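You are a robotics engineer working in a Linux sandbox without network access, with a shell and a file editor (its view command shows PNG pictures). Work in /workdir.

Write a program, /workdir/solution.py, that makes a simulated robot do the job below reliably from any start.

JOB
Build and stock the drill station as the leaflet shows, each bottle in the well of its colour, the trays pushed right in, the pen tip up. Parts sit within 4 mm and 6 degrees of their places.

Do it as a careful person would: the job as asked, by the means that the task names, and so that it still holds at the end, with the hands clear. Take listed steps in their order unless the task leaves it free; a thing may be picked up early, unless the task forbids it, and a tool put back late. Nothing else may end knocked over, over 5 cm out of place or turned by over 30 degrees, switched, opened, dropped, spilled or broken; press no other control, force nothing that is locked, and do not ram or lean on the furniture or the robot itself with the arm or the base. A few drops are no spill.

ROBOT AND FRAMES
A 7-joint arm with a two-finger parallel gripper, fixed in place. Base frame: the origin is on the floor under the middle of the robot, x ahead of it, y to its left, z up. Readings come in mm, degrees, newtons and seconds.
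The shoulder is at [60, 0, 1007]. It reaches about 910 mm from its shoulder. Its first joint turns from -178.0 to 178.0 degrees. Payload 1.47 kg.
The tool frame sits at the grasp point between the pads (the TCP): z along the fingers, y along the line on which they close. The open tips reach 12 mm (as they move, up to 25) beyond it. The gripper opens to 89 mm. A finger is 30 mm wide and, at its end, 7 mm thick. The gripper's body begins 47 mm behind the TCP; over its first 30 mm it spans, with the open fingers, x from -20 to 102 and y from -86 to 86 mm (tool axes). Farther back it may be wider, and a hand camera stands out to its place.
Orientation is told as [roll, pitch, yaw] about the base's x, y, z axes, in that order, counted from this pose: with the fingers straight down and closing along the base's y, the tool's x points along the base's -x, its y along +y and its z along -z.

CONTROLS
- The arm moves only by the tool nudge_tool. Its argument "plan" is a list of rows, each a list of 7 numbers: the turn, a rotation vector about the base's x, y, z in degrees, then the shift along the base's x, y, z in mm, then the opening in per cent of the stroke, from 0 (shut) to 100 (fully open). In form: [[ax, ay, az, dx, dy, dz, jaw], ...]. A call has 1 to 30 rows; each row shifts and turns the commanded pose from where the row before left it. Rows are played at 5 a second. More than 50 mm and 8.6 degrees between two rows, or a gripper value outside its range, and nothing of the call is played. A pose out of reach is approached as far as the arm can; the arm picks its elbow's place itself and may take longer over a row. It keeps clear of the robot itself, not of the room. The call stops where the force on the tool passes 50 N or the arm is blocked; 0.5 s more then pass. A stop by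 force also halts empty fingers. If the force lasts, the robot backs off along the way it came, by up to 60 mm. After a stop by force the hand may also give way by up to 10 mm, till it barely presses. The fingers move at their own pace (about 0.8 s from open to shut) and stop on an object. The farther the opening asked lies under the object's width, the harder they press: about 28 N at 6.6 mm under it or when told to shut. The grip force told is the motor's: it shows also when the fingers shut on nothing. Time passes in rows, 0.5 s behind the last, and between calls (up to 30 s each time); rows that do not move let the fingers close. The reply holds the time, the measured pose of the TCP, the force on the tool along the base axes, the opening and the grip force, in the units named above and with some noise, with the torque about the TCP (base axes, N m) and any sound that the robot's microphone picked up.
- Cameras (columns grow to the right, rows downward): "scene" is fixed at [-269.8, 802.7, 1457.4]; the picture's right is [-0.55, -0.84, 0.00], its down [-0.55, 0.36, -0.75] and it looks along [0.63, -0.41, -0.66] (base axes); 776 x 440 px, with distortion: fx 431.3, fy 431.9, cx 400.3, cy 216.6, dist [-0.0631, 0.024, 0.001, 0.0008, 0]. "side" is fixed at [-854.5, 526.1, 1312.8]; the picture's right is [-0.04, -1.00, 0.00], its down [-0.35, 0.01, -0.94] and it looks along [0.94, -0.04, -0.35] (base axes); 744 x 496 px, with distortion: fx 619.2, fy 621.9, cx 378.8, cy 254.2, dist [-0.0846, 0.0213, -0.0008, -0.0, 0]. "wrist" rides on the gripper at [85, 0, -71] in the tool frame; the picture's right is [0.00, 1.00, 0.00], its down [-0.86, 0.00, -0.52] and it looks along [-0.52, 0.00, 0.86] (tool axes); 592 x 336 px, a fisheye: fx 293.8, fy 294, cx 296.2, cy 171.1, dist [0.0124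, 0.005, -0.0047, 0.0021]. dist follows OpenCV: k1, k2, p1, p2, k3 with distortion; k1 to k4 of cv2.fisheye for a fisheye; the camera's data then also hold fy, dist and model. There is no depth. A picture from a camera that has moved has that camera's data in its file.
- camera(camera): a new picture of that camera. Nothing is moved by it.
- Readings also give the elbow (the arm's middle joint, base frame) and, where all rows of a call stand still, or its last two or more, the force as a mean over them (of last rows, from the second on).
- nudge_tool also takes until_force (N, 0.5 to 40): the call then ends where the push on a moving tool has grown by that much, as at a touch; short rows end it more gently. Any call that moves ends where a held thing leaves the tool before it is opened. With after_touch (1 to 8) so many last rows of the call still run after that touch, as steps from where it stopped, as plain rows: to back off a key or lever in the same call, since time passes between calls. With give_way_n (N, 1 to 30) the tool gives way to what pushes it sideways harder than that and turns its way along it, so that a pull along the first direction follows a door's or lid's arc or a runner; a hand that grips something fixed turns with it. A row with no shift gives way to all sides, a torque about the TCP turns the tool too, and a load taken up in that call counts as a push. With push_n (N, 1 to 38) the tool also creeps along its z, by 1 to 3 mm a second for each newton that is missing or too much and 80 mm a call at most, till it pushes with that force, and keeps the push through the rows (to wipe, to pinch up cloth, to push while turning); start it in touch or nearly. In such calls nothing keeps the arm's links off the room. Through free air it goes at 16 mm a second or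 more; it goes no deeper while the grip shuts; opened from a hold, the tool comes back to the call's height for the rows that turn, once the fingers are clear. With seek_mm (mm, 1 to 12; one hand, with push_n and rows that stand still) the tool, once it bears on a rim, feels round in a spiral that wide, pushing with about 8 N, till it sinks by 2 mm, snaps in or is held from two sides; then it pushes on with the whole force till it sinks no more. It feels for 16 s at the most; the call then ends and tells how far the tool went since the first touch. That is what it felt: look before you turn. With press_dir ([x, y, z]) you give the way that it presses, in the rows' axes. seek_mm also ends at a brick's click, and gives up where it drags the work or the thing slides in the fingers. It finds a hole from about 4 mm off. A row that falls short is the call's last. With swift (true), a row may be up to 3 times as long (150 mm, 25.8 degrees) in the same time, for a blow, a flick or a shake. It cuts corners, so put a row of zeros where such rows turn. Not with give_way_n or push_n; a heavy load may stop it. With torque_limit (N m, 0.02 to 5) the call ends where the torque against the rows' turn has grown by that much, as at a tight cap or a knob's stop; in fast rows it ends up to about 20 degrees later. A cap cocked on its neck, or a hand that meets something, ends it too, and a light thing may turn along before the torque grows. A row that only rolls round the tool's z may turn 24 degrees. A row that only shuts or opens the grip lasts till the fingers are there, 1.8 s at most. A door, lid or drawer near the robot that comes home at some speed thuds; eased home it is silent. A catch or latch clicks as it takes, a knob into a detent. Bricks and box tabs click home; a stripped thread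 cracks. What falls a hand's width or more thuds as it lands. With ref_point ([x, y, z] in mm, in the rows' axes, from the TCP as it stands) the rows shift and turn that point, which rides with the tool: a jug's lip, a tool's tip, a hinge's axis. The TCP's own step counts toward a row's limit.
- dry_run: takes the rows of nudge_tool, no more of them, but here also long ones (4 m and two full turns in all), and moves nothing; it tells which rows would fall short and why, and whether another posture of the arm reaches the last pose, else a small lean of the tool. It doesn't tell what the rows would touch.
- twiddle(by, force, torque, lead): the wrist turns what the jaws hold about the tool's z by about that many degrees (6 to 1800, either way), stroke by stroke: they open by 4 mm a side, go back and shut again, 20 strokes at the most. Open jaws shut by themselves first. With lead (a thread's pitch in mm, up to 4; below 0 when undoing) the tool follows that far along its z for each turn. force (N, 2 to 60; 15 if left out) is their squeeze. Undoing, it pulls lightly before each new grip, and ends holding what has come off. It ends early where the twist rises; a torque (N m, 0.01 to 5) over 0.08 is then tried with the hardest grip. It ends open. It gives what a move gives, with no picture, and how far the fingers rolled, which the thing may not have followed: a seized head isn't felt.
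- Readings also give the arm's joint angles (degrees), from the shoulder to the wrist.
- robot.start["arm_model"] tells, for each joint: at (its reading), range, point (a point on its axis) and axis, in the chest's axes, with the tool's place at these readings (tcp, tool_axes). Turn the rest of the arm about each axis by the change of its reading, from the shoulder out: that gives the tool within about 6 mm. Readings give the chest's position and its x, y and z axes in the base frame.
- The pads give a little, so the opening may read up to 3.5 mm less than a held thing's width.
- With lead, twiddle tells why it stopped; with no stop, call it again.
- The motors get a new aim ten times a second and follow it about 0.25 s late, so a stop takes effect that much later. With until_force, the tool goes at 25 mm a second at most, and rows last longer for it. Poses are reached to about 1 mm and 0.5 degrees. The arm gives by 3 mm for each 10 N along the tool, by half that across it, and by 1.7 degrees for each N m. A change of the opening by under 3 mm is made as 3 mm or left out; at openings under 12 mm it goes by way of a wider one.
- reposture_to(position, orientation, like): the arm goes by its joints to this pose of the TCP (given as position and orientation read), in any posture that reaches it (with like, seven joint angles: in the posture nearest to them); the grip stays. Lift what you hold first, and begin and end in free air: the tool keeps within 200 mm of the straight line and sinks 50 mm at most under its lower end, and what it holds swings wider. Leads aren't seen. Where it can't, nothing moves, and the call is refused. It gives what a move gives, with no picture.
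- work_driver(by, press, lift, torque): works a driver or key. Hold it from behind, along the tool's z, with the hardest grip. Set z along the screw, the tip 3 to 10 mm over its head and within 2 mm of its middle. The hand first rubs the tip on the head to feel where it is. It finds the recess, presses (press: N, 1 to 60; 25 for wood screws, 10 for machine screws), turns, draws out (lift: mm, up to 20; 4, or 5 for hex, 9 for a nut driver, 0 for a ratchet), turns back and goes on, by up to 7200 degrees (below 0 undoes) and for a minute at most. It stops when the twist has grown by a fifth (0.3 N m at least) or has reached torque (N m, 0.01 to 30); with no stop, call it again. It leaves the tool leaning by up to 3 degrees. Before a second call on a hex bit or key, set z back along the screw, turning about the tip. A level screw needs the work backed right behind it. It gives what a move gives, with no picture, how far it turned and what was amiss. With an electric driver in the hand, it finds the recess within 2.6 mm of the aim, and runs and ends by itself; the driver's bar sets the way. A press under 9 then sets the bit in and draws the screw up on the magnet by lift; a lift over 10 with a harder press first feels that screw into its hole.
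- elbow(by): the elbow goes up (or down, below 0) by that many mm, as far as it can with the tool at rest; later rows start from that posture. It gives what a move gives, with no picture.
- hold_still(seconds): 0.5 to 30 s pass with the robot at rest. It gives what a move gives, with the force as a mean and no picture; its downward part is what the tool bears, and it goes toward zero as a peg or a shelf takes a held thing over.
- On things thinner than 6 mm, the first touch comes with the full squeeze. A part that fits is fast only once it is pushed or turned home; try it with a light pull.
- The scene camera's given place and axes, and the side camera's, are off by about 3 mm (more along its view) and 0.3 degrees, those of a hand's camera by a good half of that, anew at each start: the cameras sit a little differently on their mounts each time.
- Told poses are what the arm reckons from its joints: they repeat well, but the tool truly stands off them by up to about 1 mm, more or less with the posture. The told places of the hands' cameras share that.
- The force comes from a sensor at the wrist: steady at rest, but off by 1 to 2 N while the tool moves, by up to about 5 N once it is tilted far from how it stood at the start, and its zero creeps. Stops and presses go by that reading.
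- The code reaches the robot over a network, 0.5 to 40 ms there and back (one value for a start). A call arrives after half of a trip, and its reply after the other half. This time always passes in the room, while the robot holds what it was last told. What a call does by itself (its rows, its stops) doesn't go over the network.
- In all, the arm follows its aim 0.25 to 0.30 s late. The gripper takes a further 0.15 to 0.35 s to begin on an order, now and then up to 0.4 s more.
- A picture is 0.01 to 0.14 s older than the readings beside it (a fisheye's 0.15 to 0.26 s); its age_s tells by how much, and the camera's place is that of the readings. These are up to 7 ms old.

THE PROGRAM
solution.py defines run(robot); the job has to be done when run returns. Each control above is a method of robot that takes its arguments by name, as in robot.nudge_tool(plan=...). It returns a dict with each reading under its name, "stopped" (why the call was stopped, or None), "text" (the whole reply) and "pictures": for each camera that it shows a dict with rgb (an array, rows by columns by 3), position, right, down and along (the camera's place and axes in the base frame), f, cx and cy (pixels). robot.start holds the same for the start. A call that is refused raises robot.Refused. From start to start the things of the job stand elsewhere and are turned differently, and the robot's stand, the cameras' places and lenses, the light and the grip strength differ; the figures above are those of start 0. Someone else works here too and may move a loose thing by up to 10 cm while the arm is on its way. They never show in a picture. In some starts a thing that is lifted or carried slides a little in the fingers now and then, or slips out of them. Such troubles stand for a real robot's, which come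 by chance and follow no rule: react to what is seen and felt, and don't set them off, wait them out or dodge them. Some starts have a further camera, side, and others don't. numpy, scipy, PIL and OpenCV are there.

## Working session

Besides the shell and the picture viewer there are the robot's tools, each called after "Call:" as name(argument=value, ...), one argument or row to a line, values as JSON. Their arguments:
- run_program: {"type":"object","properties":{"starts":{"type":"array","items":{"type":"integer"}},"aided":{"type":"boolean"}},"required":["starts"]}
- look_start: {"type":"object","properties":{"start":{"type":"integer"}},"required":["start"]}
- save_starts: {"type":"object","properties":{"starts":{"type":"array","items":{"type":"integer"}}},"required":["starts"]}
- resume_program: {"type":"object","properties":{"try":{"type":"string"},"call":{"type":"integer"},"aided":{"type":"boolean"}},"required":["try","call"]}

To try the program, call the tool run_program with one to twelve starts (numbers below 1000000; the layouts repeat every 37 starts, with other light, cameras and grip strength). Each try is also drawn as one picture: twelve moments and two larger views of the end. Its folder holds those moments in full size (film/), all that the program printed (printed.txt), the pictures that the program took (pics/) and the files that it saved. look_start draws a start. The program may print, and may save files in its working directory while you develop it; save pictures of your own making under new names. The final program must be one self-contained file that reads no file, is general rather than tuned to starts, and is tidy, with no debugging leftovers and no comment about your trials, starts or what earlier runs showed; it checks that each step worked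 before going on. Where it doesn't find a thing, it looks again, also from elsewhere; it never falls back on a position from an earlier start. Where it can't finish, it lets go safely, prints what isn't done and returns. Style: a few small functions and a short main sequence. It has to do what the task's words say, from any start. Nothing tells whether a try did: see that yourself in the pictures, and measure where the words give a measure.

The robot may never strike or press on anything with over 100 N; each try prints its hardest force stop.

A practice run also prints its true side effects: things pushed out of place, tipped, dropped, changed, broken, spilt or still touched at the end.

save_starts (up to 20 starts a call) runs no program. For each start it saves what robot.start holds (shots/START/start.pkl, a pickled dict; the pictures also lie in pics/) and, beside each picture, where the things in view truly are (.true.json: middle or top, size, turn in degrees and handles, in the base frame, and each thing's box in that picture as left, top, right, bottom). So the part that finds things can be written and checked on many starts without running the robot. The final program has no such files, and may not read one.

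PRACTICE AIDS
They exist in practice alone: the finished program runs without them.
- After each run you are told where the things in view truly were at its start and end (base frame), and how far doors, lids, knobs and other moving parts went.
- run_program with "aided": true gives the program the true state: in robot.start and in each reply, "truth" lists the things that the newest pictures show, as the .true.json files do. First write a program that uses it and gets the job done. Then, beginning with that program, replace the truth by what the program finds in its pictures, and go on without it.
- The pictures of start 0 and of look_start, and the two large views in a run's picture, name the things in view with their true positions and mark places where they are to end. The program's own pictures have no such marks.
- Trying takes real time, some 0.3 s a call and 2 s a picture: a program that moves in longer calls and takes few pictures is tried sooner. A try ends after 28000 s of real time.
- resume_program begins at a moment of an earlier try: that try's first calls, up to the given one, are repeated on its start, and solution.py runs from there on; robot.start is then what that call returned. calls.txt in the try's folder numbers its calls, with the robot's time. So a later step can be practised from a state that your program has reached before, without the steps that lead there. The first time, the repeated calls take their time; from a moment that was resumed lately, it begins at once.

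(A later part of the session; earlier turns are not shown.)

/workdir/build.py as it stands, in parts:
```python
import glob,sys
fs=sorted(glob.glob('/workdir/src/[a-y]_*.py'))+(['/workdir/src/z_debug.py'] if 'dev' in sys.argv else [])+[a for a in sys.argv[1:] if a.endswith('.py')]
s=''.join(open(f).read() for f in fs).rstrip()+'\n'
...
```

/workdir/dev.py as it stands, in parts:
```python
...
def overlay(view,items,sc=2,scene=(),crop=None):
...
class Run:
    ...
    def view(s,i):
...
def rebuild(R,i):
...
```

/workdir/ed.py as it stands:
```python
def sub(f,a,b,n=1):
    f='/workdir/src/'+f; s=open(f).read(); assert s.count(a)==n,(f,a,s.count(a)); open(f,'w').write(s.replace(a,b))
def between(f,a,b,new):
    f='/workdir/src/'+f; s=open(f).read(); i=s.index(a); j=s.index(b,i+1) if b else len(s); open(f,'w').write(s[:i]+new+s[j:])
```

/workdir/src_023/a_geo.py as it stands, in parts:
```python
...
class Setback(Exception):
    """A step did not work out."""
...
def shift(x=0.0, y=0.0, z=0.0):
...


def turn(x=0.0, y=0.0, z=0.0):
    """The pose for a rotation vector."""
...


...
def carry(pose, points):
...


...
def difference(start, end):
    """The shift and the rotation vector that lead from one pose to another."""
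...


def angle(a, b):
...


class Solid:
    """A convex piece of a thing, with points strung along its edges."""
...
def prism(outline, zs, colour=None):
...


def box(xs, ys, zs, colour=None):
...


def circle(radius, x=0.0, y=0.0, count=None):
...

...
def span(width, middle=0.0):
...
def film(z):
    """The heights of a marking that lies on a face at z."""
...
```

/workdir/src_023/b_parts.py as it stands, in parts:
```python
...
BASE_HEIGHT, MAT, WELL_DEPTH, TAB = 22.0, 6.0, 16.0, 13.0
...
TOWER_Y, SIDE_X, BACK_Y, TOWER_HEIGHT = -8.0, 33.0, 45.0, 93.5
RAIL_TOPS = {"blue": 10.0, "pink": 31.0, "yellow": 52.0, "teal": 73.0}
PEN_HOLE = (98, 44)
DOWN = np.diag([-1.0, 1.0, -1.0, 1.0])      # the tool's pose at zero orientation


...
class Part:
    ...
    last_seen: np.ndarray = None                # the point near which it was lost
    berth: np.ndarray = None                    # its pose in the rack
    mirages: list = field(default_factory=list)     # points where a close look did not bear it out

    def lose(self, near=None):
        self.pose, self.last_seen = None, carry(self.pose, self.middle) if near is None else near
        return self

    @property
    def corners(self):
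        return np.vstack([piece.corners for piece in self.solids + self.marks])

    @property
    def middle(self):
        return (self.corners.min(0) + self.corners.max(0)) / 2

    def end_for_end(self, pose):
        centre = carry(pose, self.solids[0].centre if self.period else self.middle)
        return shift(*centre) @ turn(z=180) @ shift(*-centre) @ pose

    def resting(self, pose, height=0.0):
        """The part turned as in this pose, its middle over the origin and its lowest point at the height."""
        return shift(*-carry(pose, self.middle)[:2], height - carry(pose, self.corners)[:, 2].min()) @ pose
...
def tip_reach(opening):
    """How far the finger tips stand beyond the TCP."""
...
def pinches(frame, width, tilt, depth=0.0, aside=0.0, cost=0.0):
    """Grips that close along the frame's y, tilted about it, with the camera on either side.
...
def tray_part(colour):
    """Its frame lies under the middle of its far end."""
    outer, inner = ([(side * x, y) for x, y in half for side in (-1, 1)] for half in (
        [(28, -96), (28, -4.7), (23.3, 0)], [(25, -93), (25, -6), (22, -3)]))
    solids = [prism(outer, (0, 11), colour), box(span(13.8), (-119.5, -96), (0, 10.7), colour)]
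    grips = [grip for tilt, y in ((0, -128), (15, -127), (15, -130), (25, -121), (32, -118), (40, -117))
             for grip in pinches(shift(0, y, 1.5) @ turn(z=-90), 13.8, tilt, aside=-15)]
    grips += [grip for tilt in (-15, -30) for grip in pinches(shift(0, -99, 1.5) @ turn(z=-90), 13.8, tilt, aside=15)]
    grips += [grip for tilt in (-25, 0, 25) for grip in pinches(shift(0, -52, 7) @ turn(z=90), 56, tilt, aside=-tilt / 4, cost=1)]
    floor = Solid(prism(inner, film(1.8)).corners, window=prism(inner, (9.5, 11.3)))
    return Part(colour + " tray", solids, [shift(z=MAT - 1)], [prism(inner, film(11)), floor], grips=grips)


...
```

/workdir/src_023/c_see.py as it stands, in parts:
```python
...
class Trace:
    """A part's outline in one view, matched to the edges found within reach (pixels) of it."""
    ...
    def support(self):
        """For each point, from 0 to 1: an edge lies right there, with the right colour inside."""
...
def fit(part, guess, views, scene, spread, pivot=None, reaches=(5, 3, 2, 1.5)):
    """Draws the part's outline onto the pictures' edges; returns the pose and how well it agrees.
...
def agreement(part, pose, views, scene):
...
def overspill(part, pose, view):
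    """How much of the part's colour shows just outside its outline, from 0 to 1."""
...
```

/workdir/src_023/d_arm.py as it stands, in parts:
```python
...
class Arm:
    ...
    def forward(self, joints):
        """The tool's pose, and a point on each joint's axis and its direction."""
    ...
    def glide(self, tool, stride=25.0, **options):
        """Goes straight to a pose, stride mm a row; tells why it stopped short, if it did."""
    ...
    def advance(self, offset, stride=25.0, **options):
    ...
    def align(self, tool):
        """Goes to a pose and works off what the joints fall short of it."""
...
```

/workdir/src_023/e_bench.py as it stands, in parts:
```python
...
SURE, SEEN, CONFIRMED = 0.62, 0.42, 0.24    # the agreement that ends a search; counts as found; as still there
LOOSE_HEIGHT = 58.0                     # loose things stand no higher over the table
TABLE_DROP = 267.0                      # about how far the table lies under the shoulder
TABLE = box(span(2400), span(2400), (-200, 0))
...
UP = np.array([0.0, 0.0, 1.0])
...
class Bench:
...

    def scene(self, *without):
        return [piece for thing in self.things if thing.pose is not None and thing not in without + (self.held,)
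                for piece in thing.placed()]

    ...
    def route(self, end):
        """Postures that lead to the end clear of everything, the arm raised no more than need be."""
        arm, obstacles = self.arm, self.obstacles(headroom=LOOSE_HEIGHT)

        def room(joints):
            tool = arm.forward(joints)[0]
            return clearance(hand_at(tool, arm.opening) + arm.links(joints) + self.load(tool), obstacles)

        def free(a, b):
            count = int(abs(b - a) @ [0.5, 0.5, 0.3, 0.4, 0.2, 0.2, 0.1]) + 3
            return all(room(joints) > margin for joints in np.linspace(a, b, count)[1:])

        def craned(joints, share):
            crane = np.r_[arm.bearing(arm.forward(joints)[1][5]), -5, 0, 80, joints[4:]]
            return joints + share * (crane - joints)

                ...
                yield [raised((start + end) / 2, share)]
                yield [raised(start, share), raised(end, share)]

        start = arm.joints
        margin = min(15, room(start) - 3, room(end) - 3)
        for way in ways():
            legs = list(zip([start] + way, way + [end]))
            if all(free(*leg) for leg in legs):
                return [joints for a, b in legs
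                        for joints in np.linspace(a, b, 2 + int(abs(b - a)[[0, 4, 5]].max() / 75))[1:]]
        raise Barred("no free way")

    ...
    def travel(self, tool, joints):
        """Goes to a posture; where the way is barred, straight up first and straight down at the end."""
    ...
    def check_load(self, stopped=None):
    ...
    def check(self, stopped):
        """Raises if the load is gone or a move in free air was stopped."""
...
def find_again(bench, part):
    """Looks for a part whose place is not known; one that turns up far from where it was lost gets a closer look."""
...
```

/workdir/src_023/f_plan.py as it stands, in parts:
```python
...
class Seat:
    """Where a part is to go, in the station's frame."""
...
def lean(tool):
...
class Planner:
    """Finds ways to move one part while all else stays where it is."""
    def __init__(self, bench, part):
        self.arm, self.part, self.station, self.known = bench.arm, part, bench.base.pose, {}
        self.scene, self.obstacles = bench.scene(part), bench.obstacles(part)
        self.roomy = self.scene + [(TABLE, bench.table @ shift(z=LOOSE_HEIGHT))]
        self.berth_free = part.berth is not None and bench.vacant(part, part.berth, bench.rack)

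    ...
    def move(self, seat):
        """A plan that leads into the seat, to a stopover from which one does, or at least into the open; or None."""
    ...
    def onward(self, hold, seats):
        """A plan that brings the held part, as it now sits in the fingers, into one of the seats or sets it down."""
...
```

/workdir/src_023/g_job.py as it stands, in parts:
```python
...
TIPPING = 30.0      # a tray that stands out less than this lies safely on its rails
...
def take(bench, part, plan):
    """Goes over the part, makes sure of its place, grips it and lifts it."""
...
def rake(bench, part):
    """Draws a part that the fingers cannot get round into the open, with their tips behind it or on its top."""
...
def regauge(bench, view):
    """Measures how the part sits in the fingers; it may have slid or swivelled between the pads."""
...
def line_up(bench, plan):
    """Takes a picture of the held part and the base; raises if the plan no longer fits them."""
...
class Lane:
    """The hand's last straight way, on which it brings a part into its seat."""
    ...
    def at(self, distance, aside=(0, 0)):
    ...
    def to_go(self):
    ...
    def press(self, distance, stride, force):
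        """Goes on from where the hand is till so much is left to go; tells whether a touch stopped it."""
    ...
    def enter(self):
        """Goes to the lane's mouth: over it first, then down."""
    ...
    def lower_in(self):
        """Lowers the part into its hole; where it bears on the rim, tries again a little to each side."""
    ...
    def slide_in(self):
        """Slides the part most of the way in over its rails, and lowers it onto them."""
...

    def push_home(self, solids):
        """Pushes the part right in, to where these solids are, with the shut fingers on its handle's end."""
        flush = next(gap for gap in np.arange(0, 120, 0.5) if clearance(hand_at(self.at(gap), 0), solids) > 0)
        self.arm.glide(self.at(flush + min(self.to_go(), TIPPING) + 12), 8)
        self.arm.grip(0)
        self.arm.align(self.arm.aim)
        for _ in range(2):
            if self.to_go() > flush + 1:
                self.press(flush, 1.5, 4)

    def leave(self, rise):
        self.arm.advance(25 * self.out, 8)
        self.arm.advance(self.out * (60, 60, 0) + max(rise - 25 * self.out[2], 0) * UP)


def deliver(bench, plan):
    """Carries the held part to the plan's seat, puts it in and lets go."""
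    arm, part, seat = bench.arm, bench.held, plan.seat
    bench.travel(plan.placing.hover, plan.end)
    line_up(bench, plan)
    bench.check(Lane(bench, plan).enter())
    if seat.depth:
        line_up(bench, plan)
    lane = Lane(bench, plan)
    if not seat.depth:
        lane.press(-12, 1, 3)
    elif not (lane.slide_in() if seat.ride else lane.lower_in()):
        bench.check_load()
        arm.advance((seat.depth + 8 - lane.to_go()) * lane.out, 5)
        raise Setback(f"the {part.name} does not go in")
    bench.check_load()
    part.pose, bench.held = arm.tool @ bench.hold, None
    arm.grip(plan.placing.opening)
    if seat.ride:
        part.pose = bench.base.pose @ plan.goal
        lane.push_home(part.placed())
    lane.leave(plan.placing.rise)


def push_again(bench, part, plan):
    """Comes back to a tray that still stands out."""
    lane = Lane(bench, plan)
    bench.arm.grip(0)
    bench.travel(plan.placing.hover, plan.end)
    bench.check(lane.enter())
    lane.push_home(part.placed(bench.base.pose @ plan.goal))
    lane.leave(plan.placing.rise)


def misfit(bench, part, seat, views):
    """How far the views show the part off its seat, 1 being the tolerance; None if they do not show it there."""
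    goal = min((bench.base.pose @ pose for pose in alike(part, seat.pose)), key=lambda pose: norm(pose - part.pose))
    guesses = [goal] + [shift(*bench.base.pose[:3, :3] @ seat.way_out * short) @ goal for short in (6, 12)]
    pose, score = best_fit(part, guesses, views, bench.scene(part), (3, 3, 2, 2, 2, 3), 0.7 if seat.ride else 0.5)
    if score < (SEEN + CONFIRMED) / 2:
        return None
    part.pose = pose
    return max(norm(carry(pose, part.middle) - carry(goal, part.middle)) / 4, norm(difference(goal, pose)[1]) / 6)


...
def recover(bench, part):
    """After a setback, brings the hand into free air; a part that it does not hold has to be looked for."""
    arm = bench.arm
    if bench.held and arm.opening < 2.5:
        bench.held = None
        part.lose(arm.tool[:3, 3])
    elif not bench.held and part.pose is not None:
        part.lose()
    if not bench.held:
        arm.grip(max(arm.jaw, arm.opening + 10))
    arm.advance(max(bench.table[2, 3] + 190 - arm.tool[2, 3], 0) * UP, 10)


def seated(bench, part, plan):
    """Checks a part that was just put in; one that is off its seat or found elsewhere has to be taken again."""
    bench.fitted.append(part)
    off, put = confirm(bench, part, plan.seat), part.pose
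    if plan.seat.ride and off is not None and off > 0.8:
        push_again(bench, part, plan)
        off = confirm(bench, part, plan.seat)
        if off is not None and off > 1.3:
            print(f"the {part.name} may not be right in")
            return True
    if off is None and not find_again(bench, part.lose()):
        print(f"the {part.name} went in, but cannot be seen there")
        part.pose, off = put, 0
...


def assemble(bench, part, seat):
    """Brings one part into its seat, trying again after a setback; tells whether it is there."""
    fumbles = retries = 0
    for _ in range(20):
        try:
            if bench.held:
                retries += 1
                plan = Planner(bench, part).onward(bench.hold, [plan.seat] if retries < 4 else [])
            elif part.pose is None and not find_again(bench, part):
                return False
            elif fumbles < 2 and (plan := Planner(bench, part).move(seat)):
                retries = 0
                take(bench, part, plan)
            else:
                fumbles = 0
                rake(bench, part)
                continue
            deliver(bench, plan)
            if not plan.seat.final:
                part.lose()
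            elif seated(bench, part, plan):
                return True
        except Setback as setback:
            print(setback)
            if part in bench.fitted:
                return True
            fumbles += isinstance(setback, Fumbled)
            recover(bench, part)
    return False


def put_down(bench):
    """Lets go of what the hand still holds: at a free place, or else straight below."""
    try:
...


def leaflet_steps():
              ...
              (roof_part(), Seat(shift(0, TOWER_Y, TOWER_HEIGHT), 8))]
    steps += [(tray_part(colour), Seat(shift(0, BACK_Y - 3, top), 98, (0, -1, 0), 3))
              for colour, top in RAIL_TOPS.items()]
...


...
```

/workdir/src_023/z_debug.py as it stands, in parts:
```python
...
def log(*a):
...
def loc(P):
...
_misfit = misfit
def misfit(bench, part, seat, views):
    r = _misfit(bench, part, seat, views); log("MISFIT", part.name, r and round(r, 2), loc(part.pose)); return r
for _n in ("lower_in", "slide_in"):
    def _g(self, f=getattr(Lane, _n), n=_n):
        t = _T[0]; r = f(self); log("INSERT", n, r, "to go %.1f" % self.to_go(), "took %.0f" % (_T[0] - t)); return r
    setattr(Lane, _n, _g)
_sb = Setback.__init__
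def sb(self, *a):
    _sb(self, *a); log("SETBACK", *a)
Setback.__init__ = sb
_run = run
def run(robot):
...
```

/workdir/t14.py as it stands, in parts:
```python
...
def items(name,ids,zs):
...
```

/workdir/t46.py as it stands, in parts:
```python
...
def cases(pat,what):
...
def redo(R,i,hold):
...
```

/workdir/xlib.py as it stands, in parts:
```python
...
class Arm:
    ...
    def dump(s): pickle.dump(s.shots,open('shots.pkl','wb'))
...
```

```bash
cd /workdir; cat > t56.py <<'E'
from t46 import *
import time
def score(p,P,v,sc):
    t=Trace(v,p,P,sc,1.5); s=t.support(); w=t.plain*(t.outward[:,1]**2)
    return s@t.plain/max(t.plain.sum(),20), s@w/max(w.sum(),5)
def glob_(R,i,st,nom,N=500):
    v=R.view(i); p=R.parts[st['held']]; sc=R.scene(i); tool=st['tool']; tips=tool@shift(z=tip_reach(st['opening'])-6); out=[]
    rng=np.random.default_rng(0)
    for k in range(N):
        x,z,a=rng.uniform([-12,-4,-20],[12,18,20])
        P,s=fit(p,tips@shift(x,0,z)@turn(y=a)@inv(tips)@tool@nom,[v],sc,(3,1,3,.5,4,1.5),tips,reaches=(3,2,1.5))
        o,r=difference(np.eye(4),inv(tips)@P@inv(tool@nom)@tips)
        low=carry(P,p.corners)[:,2].min()-carry(tool@nom,p.corners)[:,2].min()
        out.append((*score(p,P,v,sc),o[0],o[2],r[1],low,P))
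    return v,p,sc,out
if __name__=='__main__':
    ims=[]
    for want in (61,62):
        R,i,st,nom=[c for c in cases('023_start11','side') if c[1]==want][0]
        v,p,sc,out=glob_(R,i,st,nom)
        for key in (0,1):
            out.sort(key=lambda o:-o[key]); print(want,key); print(np.round([o[:6] for o in out[:5]],2))
            ims.append(overlay(v,[(p,out[0][6])],3,sc)[100:1008,740:1040])
    cv2.imwrite('a.png',np.hstack(ims)[...,::-1])
E
time python t56.py
```

```text
61 0
[[  0.85   0.73   3.24  14.09   0.3  -14.62]
 [  0.84   0.65   5.8   13.78  -1.88 -15.53]
 [  0.84   0.65   5.68  13.55  -1.59 -15.12]
 [  0.83   0.59   7.78  13.6   -3.36 -16.47]
 [  0.83   0.7    3.46  13.74   0.28 -14.31]]
61 1
[[  0.85   0.73   3.24  14.09   0.3  -14.62]
 [  0.83   0.7    3.58  13.54   0.37 -14.18]
 [  0.83   0.7    3.46  13.74   0.28 -14.31]
 [  0.84   0.65   5.8   13.78  -1.88 -15.53]
 [  0.84   0.65   5.68  13.55  -1.59 -15.12]]
62 0
[[  0.83   0.75   3.49  13.58   0.07 -14.01]
 [  0.83   0.68   3.17  14.     0.11 -14.4 ]
 [  0.83   0.62   7.73  13.46  -3.54 -15.92]
 [  0.83   0.41   6.15  15.15  -2.41 -16.74]
 [  0.82   0.65   5.71  13.4   -1.85 -14.63]]
62 1
[[  0.83   0.75   3.49  13.58   0.07 -14.01]
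 [  0.83   0.68   3.17  14.     0.11 -14.4 ]
 [  0.82   0.65   5.71  13.4   -1.85 -14.63]
 [  0.81   0.65   5.71  13.53  -1.91 -14.79]
 [  0.83   0.62   7.73  13.46  -3.54 -15.92]]
real	0m26.892s
user	0m27.009s
sys	0m0.064s
```

View /workdir/a.png

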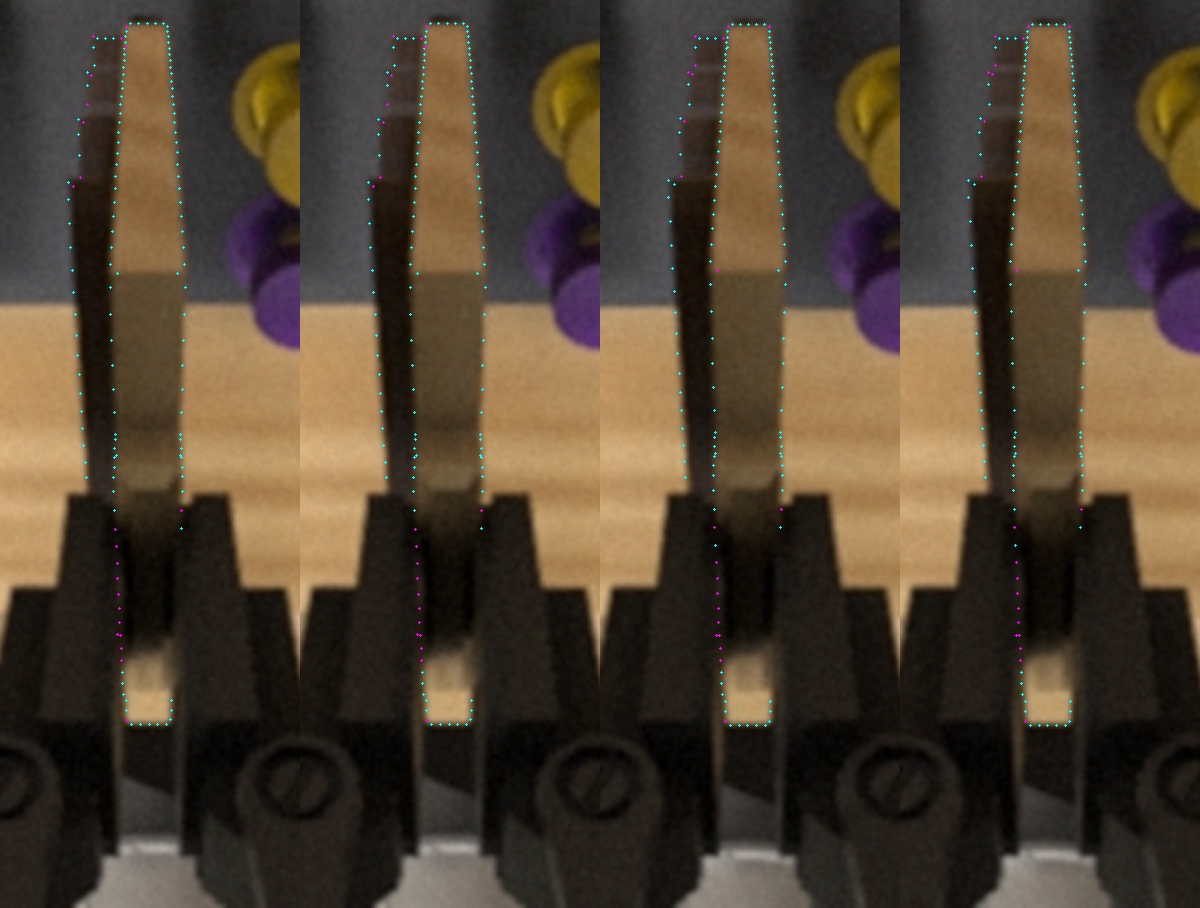

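```bash
cd /workdir; python - <<'E'
from ed import *
between('g_job.py','def regauge','def line_up','''def regauge(bench, view):
    """Measures how the part sits in the fingers; it may have slid or swivelled between the pads."""
    arm, part, scene = bench.arm, bench.held, bench.scene()
    tips, expected = arm.tool @ shift(z=tip_reach(arm.opening) - 6), arm.tool @ bench.hold
    hollow = any(mark.window for mark in part.marks)    # the edge of its floor is easily taken for its rim

    def tried(slide):
        pose, score = fit(part, tips @ slide @ inv(tips) @ expected, [view], scene, (3, 1, 3, 0.5, 4, 1.5), tips)
        offset, rotation = difference(tips, pose @ inv(expected) @ tips)
        offset[2] /= 1 if hollow or offset[2] > 0 else 5        # things tend to slide down
        doubt = norm(offset) / 50 + norm(rotation) / 200
        return pose, score - doubt - (0.3 * overspill(part, pose, view) if hollow else 0)

    pose, merit = tried(np.eye(4))
    if merit < (0.7 if hollow else 0.85):
        slides = [turn(y=sign * swivel) for swivel in (3.5, 7, 10, 14, 22) for sign in (-1, 1)]
        slides += [shift(x, 0, z) for radius in (5, 10) for x, z in circle(radius, count=8)]
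        slides += [shift(*-drop * tips[2, :3] * (1, 0, 1)) for drop in range(3, 22, 3)]
        pose, _ = max((pose, max(merit + (0.03 if hollow else 0.06), 0.3)), *map(tried, slides), key=score_of)
    if agreement(part, pose, [view], scene) > CONFIRMED:
        bench.hold = inv(arm.tool) @ pose


''')
E
cat > t57.py <<'E'
from t46 import *
D=[]; last=None
for R,i,st,nom in cases(sys.argv[1],''):
    if 'tray' in st['held'] or nom is last: continue
    last=nom; p=R.parts[st['held']]
    h,s=redo(R,i,nom); tips=st['tool']@shift(z=tip_reach(st['opening'])-6)
    o,r=difference(tips,st['tool']@h@inv(st['tool']@nom)@tips); r=tips[:3,:3].T@r
    old=R.S[i+1]['hold'] if i+1<len(R.S) and R.S[i+1]['held'] else nom
    oo,_=difference(tips,st['tool']@old@inv(st['tool']@nom)@tips)
    D.append(np.r_[o,r,s])
    if norm(o)>2.2 or abs(r[1])>3: print(R.d[-11:],i,st['held'],'%.2f'%s,'(nom %.2f)'%agreement(p,st['tool']@nom,[R.view(i)],R.scene(i)),o.round(1),r[1].round(1),'old',oo.round(1),'lean %.0f'%lean(st['tool']),flush=True)
D=np.array(D); print(len(D),'median',np.median(D,0).round(2),'p10',np.percentile(D,10,0).round(2),'p90',np.percentile(D,90,0).round(2))
E
(python t57.py '023_*' > o1.txt 2>&1 & python t57.py '022_*' > o2.txt 2>&1; wait); cat o1.txt o2.txt
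```

```text
023_start11 21 orange bottle 0.91 (nom 0.22) [-1.   1.1 -0.3] 21.2 old [ 1.  -0.9 -0.4] lean 55
023_start11 26 yellow bottle 0.97 (nom 0.80) [-0.5  0.9 -0.2] -6.6 old [ 0.1 -0.1  0.5] lean 30
023_start11 61 right side 0.83 (nom 0.56) [  1.2   0.4 -14.1] 0.3 old [-0.   0.2  0.7] lean 10
157 median [-0.01 -0.07  0.15  0.    0.37  0.01  0.77] p10 [-0.54 -0.72 -0.39 -0.03 -0.18 -0.07  0.64] p90 [0.56 0.45 0.72 0.06 0.86 0.18 0.91]
022_start11 27 yellow bottle 0.94 (nom 0.42) [-0.6 -0.2  2.6] 0.1 old [-0.7  0.3  0.7] lean 30
/022_start3 22 orange bottle 0.83 (nom 0.18) [ 1.6 -1.6  0.1] 0.2 old [ 1.6 -1.6  0.1] lean 55
/022_start8 124 wax pot 0.93 (nom 0.48) [-0.6 -0.9  0.2] -3.4 old [-0.6 -0.9  0.2] lean 0
163 median [ 0.25 -0.05  0.19  0.    0.34  0.01  0.76] p10 [-0.36 -0.68 -0.48 -0.04 -0.25 -0.12  0.63] p90 [0.71 0.53 0.77 0.06 0.95 0.19 0.9 ]
```

```bash
cd /workdir; cat > t58.py <<'E'
from t46 import *
ims=[]
for a in sys.argv[1:]:
    r,i=a.split(':'); i=int(i)
    R,i,st,nom=[c for c in cases(r,'') if c[1]==i][0]
    v=R.view(i); p=R.parts[st['held']]; sc=R.scene(i); h,s=redo(R,i,nom); old=R.S[i+1]['hold']
    print(a,[ (round(agreement(p,st['tool']@x,[v],sc),2),round(angle((st['tool']@x)[:3,2],UP),1)) for x in (nom,old,h)])
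    ims.append(np.vstack([overlay(v,[(p,st['tool']@x)],3,sc)[450:900,700:1080] for x in (old,h)]))
cv2.imwrite('a.png',np.hstack(ims)[...,::-1])
E
python t58.py 023_start11:21 023_start11:26 022_start11:27; grep -nE "pic (21|22|26|27) |INSERT" runs/023_start11/log.txt | head -24 | cut -c1-120
```

```text
023_start11:21 [(np.float64(0.22), np.float64(0.1)), (np.float64(0.73), np.float64(2.2)), (np.float64(0.91), np.float64(21.3))]
023_start11:26 [(np.float64(0.8), np.float64(0.2)), (np.float64(0.84), np.float64(0.3)), (np.float64(0.97), np.float64(6.7))]
022_start11:27 [(np.float64(0.42), np.float64(0.3)), (np.float64(0.82), np.float64(0.6)), (np.float64(0.94), np.float64(0.2))]
55: 110.5 INSERT lower_in True to go 0.2 took 10
111: 216.5  fit tried orange bottle pic 21 score 0.73 d [0.9, 0.1, -0.3] [-0.1, 2.1, -0.0]
112: 216.5  fit tried orange bottle pic 21 score 0.79 d [2.2, 0.1, 0.2] [-0.0, 1.2, -0.0]
113: 216.5  fit tried orange bottle pic 21 score 0.91 d [-1.3, 0.1, -0.4] [-0.0, -0.8, -0.0]
114: 216.5  fit track_base base pic 21 score 0.88 d [1.2, 0.1, -0.0] [0.0, -0.0, -0.1]
117: 221.4  fit tried orange bottle pic 22 score 0.80 d [-0.5, -0.2, 0.3] [0.0, 0.8, 0.0]
118: 221.4  fit track_base base pic 22 score 0.89 d [-0.5, 0.1, -0.1] [0.0, -0.0, 0.2]
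122: 229.5 INSERT lower_in True to go 0.0 took 8
145: 262.0  fit tried yellow bottle pic 26 score 0.84 d [0.2, -0.0, 0.5] [-0.1, -0.3, 0.0]
146: 262.0  fit track_base base pic 26 score 0.92 d [-1.4, -0.4, -0.0] [-0.0, 0.0, -0.0]
149: 267.6  fit tried yellow bottle pic 27 score 0.92 d [0.1, 0.1, 0.0] [0.1, 0.2, -0.0]
150: 267.6  fit track_base base pic 27 score 0.93 d [0.0, -0.2, 0.0] [-0.0, -0.0, -0.0]
154: 274.8 INSERT lower_in True to go 1.0 took 7
187: 322.0 INSERT lower_in True to go 0.1 took 9
230: 393.9 INSERT lower_in True to go 0.2 took 34
263: 437.8 INSERT lower_in True to go 0.1 took 9
297: 483.2 INSERT lower_in True to go -0.3 took 8
327: 523.7 INSERT lower_in True to go 0.8 took 9
358: 564.1 INSERT lower_in True to go 1.7 took 10
505: 738.2 INSERT lower_in False to go 12.9 took 75
559: 832.7 INSERT lower_in False to go 11.3 took 86
626: 936.1 INSERT lower_in False to go 16.3 took 84
690:1037.2 INSERT lower_in False to go 16.1 took 82
741:1130.2 INSERT lower_in False to go 16.5 took 85
```

View /workdir/a.png

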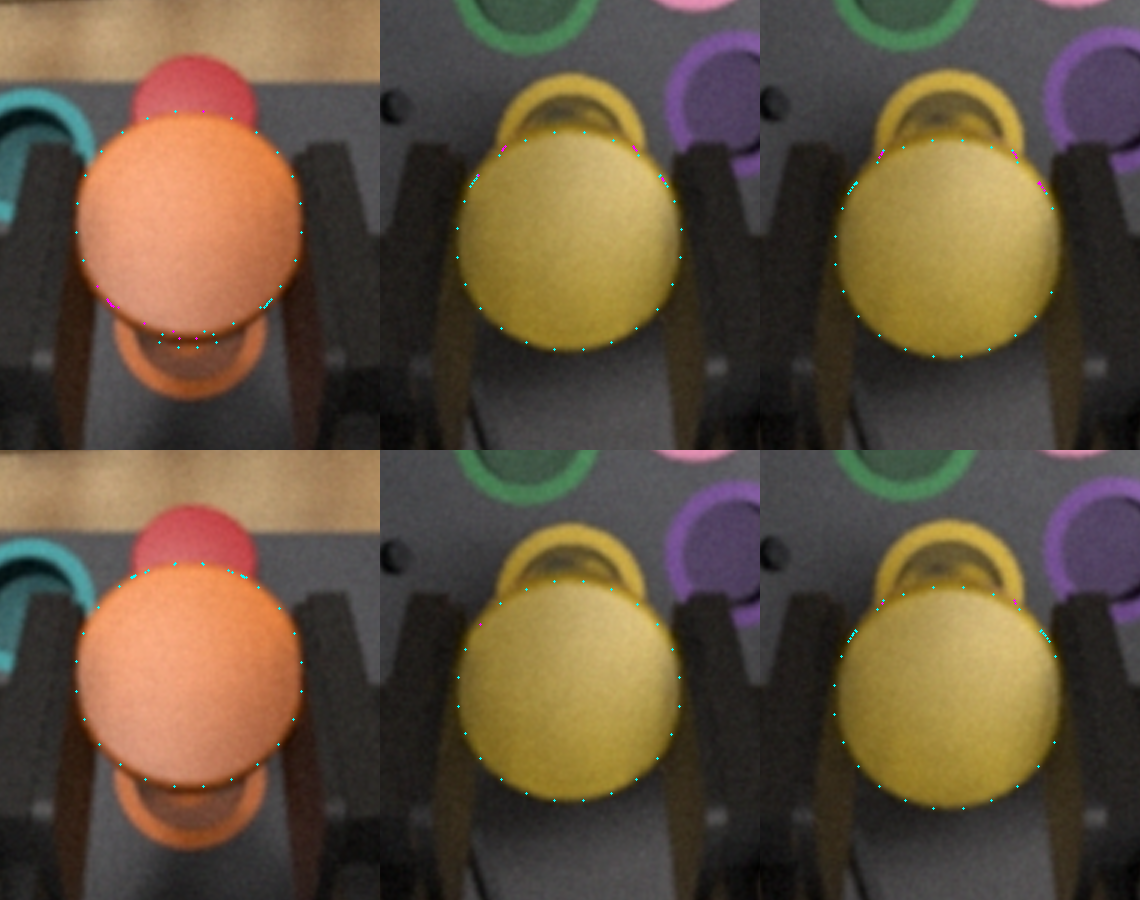

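```bash
cd /workdir; python - <<'E'
from ed import *
between('g_job.py','        offset[2] /= 1 if hollow','    if agreement(part, pose, [view], scene) > CONFIRMED','''        if hollow:
            return pose, score - norm(offset) / 50 - norm(rotation) / 200 - 0.3 * overspill(part, pose, view)
        return pose, score - norm(offset / (50, 50, 50 if offset[2] > 0 else 250)) - norm(rotation) / 100

    pose, merit = tried(np.eye(4))
    slides = [] if hollow else [shift(*-drop * tips[2, :3] * (1, 0, 1)) for drop in range(3, 22, 3)]
    if merit < 0.7:
        slides += [turn(y=sign * swivel) for swivel in (3.5, 7, 10, 14, 22) for sign in (-1, 1)]
        slides += [shift(x, 0, z) for radius in (5, 10) for x, z in circle(radius, count=8)]
    pose, _ = max([(pose, max(merit + (0.03 if hollow else 0.07), 0.3)), *map(tried, slides)], key=score_of)
''')
E
(python t57.py '023_*' > o1.txt 2>&1 & python t57.py '02[12]_*' > o2.txt 2>&1; wait); cat o1.txt o2.txt;  grep -h "shifted" runs/01[5-9]*/log.txt runs/02*/log.txt | awk '{print $4,$5}' | sort | uniq -c
```

```text
023_start11 61 right side 0.83 (nom 0.56) [  1.2   0.4 -14.1] 0.3 old [-0.   0.2  0.7] lean 10
157 median [-0.   -0.07  0.16  0.    0.37  0.01  0.77] p10 [-0.53 -0.73 -0.39 -0.03 -0.17 -0.07  0.64] p90 [0.58 0.44 0.72 0.06 0.86 0.18 0.9 ]
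021_start28 33 yellow bottle 0.69 (nom 0.33) [-0.   2.4 -0.9] 1.4 old [-0.   2.4 -0.9] lean 0
021_start28 73 back 0.86 (nom 0.80) [ 2.1 -1.6 -0.4] 0.2 old [ 2.1 -1.6 -0.4] lean 0
/021_start4 66 right side 0.89 (nom 0.42) [ 1.1  0.2 -2.4] 0.2 old [ 1.1  0.2 -2.4] lean 10
/022_start3 22 orange bottle 0.83 (nom 0.18) [ 1.6 -1.6  0.1] 0.2 old [ 1.6 -1.6  0.1] lean 55
/022_start8 124 wax pot 0.93 (nom 0.48) [-0.6 -0.9  0.2] -3.4 old [-0.6 -0.9  0.2] lean 0
343 median [ 0.22 -0.05  0.19  0.    0.33  0.01  0.76] p10 [-0.41 -0.65 -0.59 -0.03 -0.22 -0.11  0.62] p90 [0.77 0.52 0.68 0.07 0.97 0.21 0.9 ]
      4 blue tray
      2 pink bottle
      2 pink tray
      5 red bottle
      3 right side
      1 teal tray
      6 yellow tray
```

```bash
cd /workdir; cat > t59.py <<'E'
from t46 import *
from collections import defaultdict
E=defaultdict(list); last=None; k=0
for R,i,st,nom in cases(sys.argv[1],''):
    if nom is last: continue
    last=nom; name=st['held'].split()[-1]; k+=1
    if name=='tray' or name=='bottle' and k%4: continue
    good=R.S[i+1]['hold'] if i+1<len(R.S) and R.S[i+1]['held'] else nom
    p=R.parts[st['held']]
    for up in (5,9,14):
        h,s=redo(R,i,inv(st['tool'])@shift(z=up)@st['tool']@good)
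        foot=np.r_[0,0,p.corners[:,2].min()]
        E[name,up].append(norm(carry(h,foot)-carry(good,foot)))
for key,v in sorted(E.items()): print(key,len(v),np.round(sorted(v),1).tolist())
E
(python t59.py '023_*' > o1.txt 2>&1 & python t59.py '022_*' > o2.txt 2>&1; wait); cat o1.txt o2.txt | cut -c1-170
```

```text
('back', 5) 10 [0.1, 0.2, 3.6, 3.6, 3.7, 4.5, 4.8, 5.0, 5.2, 5.4]
('back', 9) 10 [0.0, 0.1, 0.2, 0.3, 2.9, 8.9, 9.1, 9.2, 9.4, 9.9]
('back', 14) 10 [0.1, 0.1, 0.2, 0.2, 0.3, 0.5, 0.7, 2.5, 13.9, 14.3]
('bottle', 5) 24 [0.2, 0.2, 0.2, 0.2, 0.3, 0.3, 0.3, 0.3, 0.4, 0.5, 0.5, 0.6, 0.7, 0.8, 0.9, 1.0, 1.0, 1.3, 1.5, 1.5, 1.7, 1.9, 2.2, 2.5]
('bottle', 9) 24 [0.1, 0.1, 0.2, 0.2, 0.2, 0.2, 0.2, 0.2, 0.3, 0.3, 0.3, 0.7, 0.7, 0.7, 0.8, 0.8, 0.8, 0.9, 1.1, 1.2, 1.8, 1.9, 1.9, 2.5]
('bottle', 14) 24 [0.1, 0.2, 0.2, 0.2, 0.3, 0.3, 0.3, 0.3, 0.3, 0.6, 0.7, 0.8, 0.9, 1.0, 1.0, 1.0, 1.1, 1.1, 1.2, 1.3, 1.5, 1.7, 2.2, 2.8]
('pen', 5) 9 [0.2, 0.6, 2.0, 2.3, 2.7, 3.3, 3.3, 3.4, 3.6]
('pen', 9) 9 [0.2, 0.2, 0.4, 0.6, 0.6, 0.7, 0.8, 0.8, 1.2]
('pen', 14) 9 [0.2, 0.2, 0.2, 0.3, 0.7, 0.8, 0.8, 1.4, 1.6]
('pot', 5) 9 [0.1, 0.1, 0.4, 0.4, 0.5, 0.5, 0.6, 1.3, 1.3]
('pot', 9) 9 [0.1, 0.1, 0.2, 0.4, 0.5, 0.8, 0.8, 0.9, 1.1]
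('pot', 14) 9 [0.2, 0.4, 0.4, 0.4, 0.4, 0.5, 0.6, 0.6, 1.3]
('roof', 5) 10 [0.0, 0.1, 0.1, 0.2, 0.2, 0.2, 0.2, 0.2, 0.2, 0.3]
('roof', 9) 10 [0.1, 0.1, 0.1, 0.1, 0.1, 0.1, 0.2, 0.2, 0.2, 0.5]
('roof', 14) 10 [0.0, 0.0, 0.0, 0.0, 0.0, 0.1, 0.1, 0.1, 0.1, 0.3]
('side', 5) 22 [0.0, 0.0, 0.1, 0.2, 0.2, 0.2, 0.3, 0.3, 0.4, 0.6, 0.6, 1.6, 2.2, 2.3, 2.5, 2.5, 2.5, 2.6, 3.4, 3.6, 3.7, 15.4]
('side', 9) 22 [0.0, 0.0, 0.0, 0.1, 0.1, 0.1, 0.1, 0.1, 0.1, 0.1, 0.1, 0.2, 0.2, 0.3, 0.3, 0.3, 0.3, 0.4, 0.4, 0.9, 8.3, 14.9]
('side', 14) 22 [0.0, 0.0, 0.1, 0.1, 0.1, 0.1, 0.1, 0.1, 0.1, 0.1, 0.2, 0.2, 0.2, 0.2, 0.2, 0.3, 0.3, 0.3, 0.6, 0.6, 1.3, 13.5]
('back', 5) 10 [0.1, 0.3, 4.7, 4.8, 5.0, 5.1, 5.2, 5.3, 5.5, 5.6]
('back', 9) 10 [0.1, 0.1, 0.1, 0.1, 0.2, 0.5, 7.5, 8.3, 8.3, 10.0]
('back', 14) 10 [0.1, 0.2, 0.3, 0.3, 0.4, 0.6, 0.7, 4.4, 13.1, 14.0]
('bottle', 5) 26 [0.0, 0.0, 0.1, 0.2, 0.2, 0.2, 0.3, 0.3, 0.5, 0.5, 0.6, 0.7, 1.0, 1.1, 1.3, 1.3, 1.4, 1.7, 1.7, 1.9, 2.0, 2.1, 2.5, 2.5, 2.5, 2.8]
('bottle', 9) 26 [0.0, 0.1, 0.1, 0.1, 0.2, 0.2, 0.2, 0.2, 0.3, 0.3, 0.5, 0.6, 0.8, 0.8, 0.9, 0.9, 0.9, 1.0, 1.0, 1.0, 1.1, 1.3, 1.5, 1.6, 2.1, 2.2]
('bottle', 14) 26 [0.2, 0.2, 0.2, 0.2, 0.2, 0.3, 0.3, 0.3, 0.4, 0.5, 0.5, 0.5, 0.6, 0.6, 0.6, 1.0, 1.0, 1.1, 1.1, 1.3, 1.3, 1.5, 1.8, 2.5, 2.5, 2.8]
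('pen', 5) 11 [0.2, 0.2, 0.4, 0.4, 0.6, 1.9, 2.2, 2.4, 3.4, 3.6, 4.1]
('pen', 9) 11 [0.1, 0.1, 0.2, 0.3, 0.4, 0.5, 0.7, 1.0, 1.6, 2.2, 3.5]
('pen', 14) 11 [0.2, 0.7, 0.8, 0.8, 0.9, 1.0, 1.0, 1.0, 1.5, 1.5, 3.5]
('pot', 5) 9 [0.1, 0.1, 0.1, 0.2, 0.3, 0.5, 1.0, 1.3, 1.4]
('pot', 9) 9 [0.0, 0.1, 0.1, 0.2, 0.2, 0.2, 0.8, 0.9, 1.2]
('pot', 14) 9 [0.2, 0.3, 0.3, 0.5, 0.5, 0.5, 1.0, 1.1, 1.3]
('roof', 5) 10 [0.0, 0.0, 0.0, 0.0, 0.1, 0.1, 0.2, 0.2, 0.4, 0.9]
('roof', 9) 10 [0.0, 0.0, 0.0, 0.1, 0.1, 0.1, 0.2, 0.3, 0.5, 0.9]
('roof', 14) 10 [0.0, 0.0, 0.0, 0.1, 0.1, 0.1, 0.1, 0.2, 0.4, 0.8]
('side', 5) 20 [0.1, 0.1, 0.2, 0.2, 0.2, 0.3, 0.3, 2.2, 2.4, 2.5, 2.5, 2.8, 2.9, 3.0, 3.0, 3.2, 3.3, 3.3, 3.5, 3.6]
('side', 9) 20 [0.0, 0.1, 0.1, 0.1, 0.1, 0.1, 0.1, 0.2, 0.2, 0.2, 0.2, 0.3, 0.3, 0.3, 0.4, 0.4, 0.4, 0.5, 0.6, 0.6]
('side', 14) 20 [0.0, 0.1, 0.1, 0.1, 0.1, 0.1, 0.1, 0.1, 0.2, 0.2, 0.2, 0.2, 0.2, 0.2, 0.3, 0.3, 0.3, 0.3, 0.4, 0.6]
```

```bash
cd /workdir; python - <<'E'
from ed import *
# ---- push with the fingers' foremost corner
between('g_job.py','    def push_home','    def leave','''    def sound(self):
        """Feels for the rim beside the hole; tells how much lower the part hangs than it was thought to."""
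        self.arm.align(self.at(self.seat.depth + 28, (4, 4)))
        return self.to_go() - self.seat.depth if self.press(self.seat.depth - 6, 1, 3) else 0.0

    def push_home(self, end):
        """Pushes a tray right in with a corner of the shut fingers, till its handle ends at this point."""
        arm, room = self.arm, min(self.to_go(), TIPPING) + 14
        corners = carry(self.at(0), np.array([(x, 0, tip_reach(0)) for x in span(30)]))
        self.home = shift(*end - min(corners, key=self.out.dot)) @ self.home
        arm.advance((room - self.to_go()) * self.out, 8)
        arm.grip(0)
        if arm.opening > 2.5:
            return arm.grip(arm.opening + 10)
        if not arm.glide(self.at(room - 4), 2, until_force=3):
            arm.align(arm.aim)
            if not (self.press(1, 1.5, 4) and self.press(1, 1.5, 4)):
                arm.align(self.at(0))

''')
between('g_job.py','    bench.check(Lane(bench, plan).enter())','def misfit','''    entered = not Lane(bench, plan).enter()
    if entered and seat.depth:
        line_up(bench, plan)
    lane = Lane(bench, plan)
    if not seat.depth:
        lane.press(-12, 1, 3)
    elif not (entered and (lane.slide_in() if seat.ride else lane.lower_in())):
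        arm.advance((seat.depth + 8 + 20 * (not seat.ride) - lane.to_go()) * lane.out, 5)
        bench.check_load()
        if not seat.ride:
            sag = lane.sound()
            bench.hold = inv(arm.tool) @ shift(z=-sag) @ arm.tool @ bench.hold
        raise Setback(f"the {part.name} does not go in")
    bench.check_load()
    part.pose, bench.held = arm.tool @ bench.hold, None
    arm.grip(plan.placing.opening)
    if seat.ride:
        part.pose = bench.base.pose @ plan.goal
        lane.push_home(carry(part.pose, HANDLE_END))
    lane.leave(plan.placing.rise)


def push_again(bench, plan):
    """Comes back to a tray that still stands out."""
    lane = Lane(bench, plan)
    bench.arm.grip(0)
    bench.travel(plan.placing.hover, plan.end)
    bench.check(lane.enter())
    lane.push_home(carry(bench.base.pose @ plan.goal, HANDLE_END))
    lane.leave(plan.placing.rise)


''')
sub('g_job.py','push_again(bench, part, plan)','push_again(bench, plan)')
sub('g_job.py','Seat(shift(0, BACK_Y - 3, top), 98','Seat(shift(0, BACK_Y - 4, top), 97')
sub('b_parts.py','PEN_HOLE = (98, 44)\n','PEN_HOLE = (98, 44)\nHANDLE_END = np.array([0, -119.5, 4.5])     # in a tray\'s frame\n')
sub('b_parts.py','box(span(13.8), (-119.5, -96), (0, 10.7), colour)','box(span(13.8), (HANDLE_END[1], -96), (0, 10.7), colour)')
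# ---- a tray on its back is turned over by way of its far end
sub('b_parts.py','''    floor = Solid(prism(inner''','''    grips += [grip for end, (z, tilt) in product((-1, 1), ((1.5, 45), (9.5, 135), (9.5, 165)))
              for grip in pinches(shift(0, -55, z) @ turn(z=90), 56, end * tilt, aside=15 * end * np.sign(tilt - 90), cost=5)]
    rests = [shift(z=MAT - 1), turn(x=-90), shift(z=14) @ turn(y=180)]
    floor = Solid(prism(inner''')
sub('b_parts.py','solids, [shift(z=MAT - 1)], [prism(inner, film(11)), floor]','solids, rests, [prism(inner, film(11)), floor]')
# ---- verification is repeated after a setback
sub('g_job.py','''    bench.fitted.append(part)
    off, put''','''    off, put''')
between('g_job.py','def assemble','def put_down','''def assemble(bench, part, seat):
    """Brings one part into its seat, trying again after a setback; tells whether it is there."""
    fumbles = retries = 0
    for _ in range(30):
        try:
            if part in bench.fitted:
                if seated(bench, part, plan):
                    return True
            elif bench.held:
                deliver(bench, plan := Planner(bench, part).onward(bench.hold, [plan.seat] if retries < 5 else []))
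            elif part.pose is None and not find_again(bench, part):
                return False
            elif fumbles < 2 and (plan := Planner(bench, part).move(seat)):
                retries = 0
                take(bench, part, plan)
                deliver(bench, plan)
            else:
                fumbles = 0
                rake(bench, part)
        except Setback as setback:
            print(setback)
            fumbles, retries = fumbles + isinstance(setback, Fumbled), retries + 1
            recover(bench, part)
            if part in bench.fitted and retries > 3:
                break
    return part in bench.fitted


''')
sub('g_job.py','''    lane.leave(plan.placing.rise)


def push_again''','''    lane.leave(plan.placing.rise)
    if seat.final:
        bench.fitted.append(part)
    else:
        part.lose()


def push_again''')
sub('g_job.py','elif not bench.held and part.pose is not None:','elif not bench.held and part.pose is not None and part not in bench.fitted:')
# ---- a load is carried in short, gentle steps, and no higher than the loose things call for
sub('e_bench.py','''                return [joints for a, b in legs
                        for joints in np.linspace(a, b, 2 + int(abs(b - a)[[0, 4, 5]].max() / 75))[1:]]''','''                return [joints for a, b in legs for joints in np.linspace(a, b, 2 + int(strides(a, b)))[1:]]''')
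sub('e_bench.py','''        def craned(joints, share):''','''        def strides(a, b):              # a load goes in short steps, so that it is not flung if it slips
            offset, rotation = difference(arm.forward(a)[0], arm.forward(b)[0])
            return max(abs(b - a)[[0, 4, 5]].max() / 75, max(norm(offset) / 40, norm(rotation) / 25) * bool(self.held))

        def craned(joints, share):''')
sub('e_bench.py','LOOSE_HEIGHT = 58.0                     # loose things stand no higher over the table\n','')
sub('e_bench.py','headroom=LOOSE_HEIGHT','headroom=self.headroom',2)
sub('f_plan.py','shift(z=LOOSE_HEIGHT)','shift(z=bench.headroom)')
sub('e_bench.py','''    def scene(self, *without):''','''    @property
    def headroom(self):
        """How high loose things stand over the table; any of them may have been moved."""
        loose = [thing for thing in self.things if thing.grips and not thing.slots and thing not in self.fitted]
        return MAT + 2 + max((np.ptp(thing.corners[:, 2]) for thing in loose), default=50)

    def scene(self, *without):''')
# ---- dev: keep the truth
sub('z_debug.py','''    r = _misfit(bench, part, seat, views); log("MISFIT", part.name, r and round(r, 2), loc(part.pose)); return r''','''    r = _misfit(bench, part, seat, views); log("MISFIT", part.name, r and round(r, 2), loc(part.pose)); return r
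_call = None
_run0 = run
def run(robot):
    class Spy:
        def __getattr__(self, k): return getattr(robot, k)
        def camera(self, **k):
            r = robot.camera(**k); T = r.get("truth") or []; _TR.append(T); pickle.dump(_TR, open("truth.pkl", "wb")); return r
    _run0(Spy())
_TR = []''')
E
grep -n "LOOSE" src/*; python - <<'E'
from dev import *
p=tray_part('pink')
for g in p.grips[::2]:
    tips=carry(g.tool,np.array([(x,0,tip_reach(g.width)) for x in (-15,15)])); print(g.width,g.tool[:3,2].round(2),tips[:,1:].round(1).tolist())
for r in p.rests: print(carry(r,p.corners).min(0).round(),carry(r,p.corners).max(0).round(),r[2,2])
E
```

```text
13.8 [ 0.  0. -1.] [[-128.0, 1.5], [-98.0, 1.5]]
13.8 [-0.    0.26 -0.97] [[-127.0, 1.5], [-98.0, 9.3]]
13.8 [-0.    0.26 -0.97] [[-130.0, 1.5], [-101.0, 9.3]]
13.8 [-0.    0.42 -0.91] [[-121.0, 1.5], [-93.8, 14.2]]
13.8 [-0.    0.53 -0.85] [[-118.0, 1.5], [-92.6, 17.4]]
13.8 [-0.    0.64 -0.77] [[-117.0, 1.5], [-94.0, 20.8]]
13.8 [ 0.   -0.26 -0.97] [[-128.0, 9.3], [-99.0, 1.5]]
13.8 [ 0.   -0.5  -0.87] [[-125.0, 16.5], [-99.0, 1.5]]
56 [ 0.    0.42 -0.91] [[-32.7, 16.0], [-59.9, 3.3]]
56 [ 0.  0. -1.] [[-37.0, 7.0], [-67.0, 7.0]]
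56 [-0.   -0.42 -0.91] [[-44.1, 3.3], [-71.3, 16.0]]
56 [ 0.    0.71 -0.71] [[-33.8, 22.7], [-55.0, 1.5]]
56 [0.   0.71 0.71] [[-55.0, 9.5], [-33.8, -11.7]]
56 [0.   0.26 0.97] [[-55.0, 9.5], [-26.0, 1.7]]
56 [-0.   -0.71 -0.71] [[-55.0, 1.5], [-76.2, 22.7]]
56 [-0.   -0.71  0.71] [[-76.2, -11.7], [-55.0, 9.5]]
56 [-0.   -0.26  0.97] [[-84.0, 1.7], [-55.0, 9.5]]
[ -28. -120.    5.] [28.  0. 16.] 1.0
[-28.  -0.   0.] [ 28.  11. 120.] 6.123233995736766e-17
[ -28. -120.    3.] [28.  0. 14.] -1.0
```

```bash
cd /workdir; python - <<'E'
from ed import *
sub('b_parts.py','''    rests = [shift(z=MAT - 1), turn(x=-90), shift(z=14) @ turn(y=180)]
''','''    rests = [shift(z=MAT - 1), turn(x=-90)]         # one that fell on its back is turned over by way of its far end
''')
sub('g_job.py','''    entered = not Lane(bench, plan).enter()
    if entered and seat.depth:
        line_up(bench, plan)
    lane = Lane(bench, plan)
    if not seat.depth:
        lane.press(-12, 1, 3)
    elif not (entered and (lane.slide_in() if seat.ride else lane.lower_in())):
''','''    lane = Lane(bench, plan)
    stopped = lane.enter()
    bench.check(lane.to_go() > seat.depth + 28 and stopped)
    if seat.depth and not stopped:
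        line_up(bench, plan)
        lane = Lane(bench, plan)
    if not seat.depth:
        lane.press(-12, 1, 3)
    elif stopped or not (lane.slide_in() if seat.ride else lane.lower_in()):
''')
E
cat > t60.py <<'E'
from dev import *
import time
R=Run('023_start4'); I=[k for k,st in enumerate(R.S) if st['poses'].get('pink tray') is not None and st['poses']['pink tray'][2,2]<-.9]
print(I)
for i in ([int(a) for a in sys.argv[1:]] or I[:1]):
    bench,N,seats=rebuild(R,i); p=N['pink tray']; bench.fitted=[N[n] for n in N if 'bottle' in n or 'side' in n]
    for leg in range(6):
        t=time.time(); pl=Planner(bench,p).move(seats['pink tray'])
        if pl is None: print('none',time.time()-t); break
        print(pl.seat.final,pl.goal[:3,2:].T.round(1).tolist(),'lean %.0f/%.0f cost %.0f w %.1f'%(lean(pl.taking.tool),lean(pl.placing.tool),pl.cost,pl.grip.width),'%.0fs'%(time.time()-t),flush=True)
        p.pose=bench.base.pose@pl.goal
        if pl.seat.final: break
E
python t60.py; grep -n "10[234][0-9]\.[0-9]" runs/023_start4/calls.txt | head -20
```

```text
[]
711:711 1021.4 s nudge_tool
712:712 1021.9 s nudge_tool
713:713 1023.1 s nudge_tool
714:714 1024.8 s nudge_tool
715:715 1027.5 s reposture_to
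716:716 1030.2 s reposture_to
717:717 1031.9 s nudge_tool
718:718 1032.7 s nudge_tool
719:719 1032.7 s camera
720:720 1035.0 s reposture_to
721:721 1035.7 s nudge_tool
722:722 1035.8 s camera
723:723 1038.0 s reposture_to
724:724 1038.7 s nudge_tool
725:725 1038.7 s camera
```

```bash
cd /workdir; cat > t60.py <<'E'
from t53 import *
R=Run('023_start4'); print([(k,st['why']) for k,st in enumerate(R.S) if 104<k<116])
pics=[int(a) for a in sys.argv[1:]]
bench,p,seat,V=redo('023_start4',pics,'pink tray',(86,-110,0))
bench.fitted=[t for t in bench.things if 'bottle' in t.name or 'side' in t.name]
cv2.imwrite('a.png',np.hstack([cv2.resize(overlay(v,[(p,p.pose)],2,bench.scene(p),60),(400,400)) for v in V])[...,::-1])
for leg in range(6):
    t=time.time(); pl=Planner(bench,p).move(seat)
    if pl is None: print('none',time.time()-t); break
    print(pl.seat.final,pl.goal[:3,2:].T.round(1).tolist(),'lean %.0f/%.0f cost %.0f w %.1f'%(lean(pl.taking.tool),lean(pl.placing.tool),pl.cost,pl.grip.width),'%.0fs'%(time.time()-t),flush=True)
    p.pose=bench.base.pose@pl.goal
    if pl.seat.final: break
E
python t60.py 109 110 111
```

```text
[(105, 'look'), (106, 'look'), (107, 'take'), (108, 'take'), (109, 'look'), (110, 'look'), (111, 'look'), (112, 'look'), (113, 'look'), (114, 'look'), (115, 'look')]
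023_start4 pink tray True ((array([  93.3, -116.3,   -2.8]), np.float64(159.9)), np.float64(0.85)) 105s
none 5.514321565628052
```

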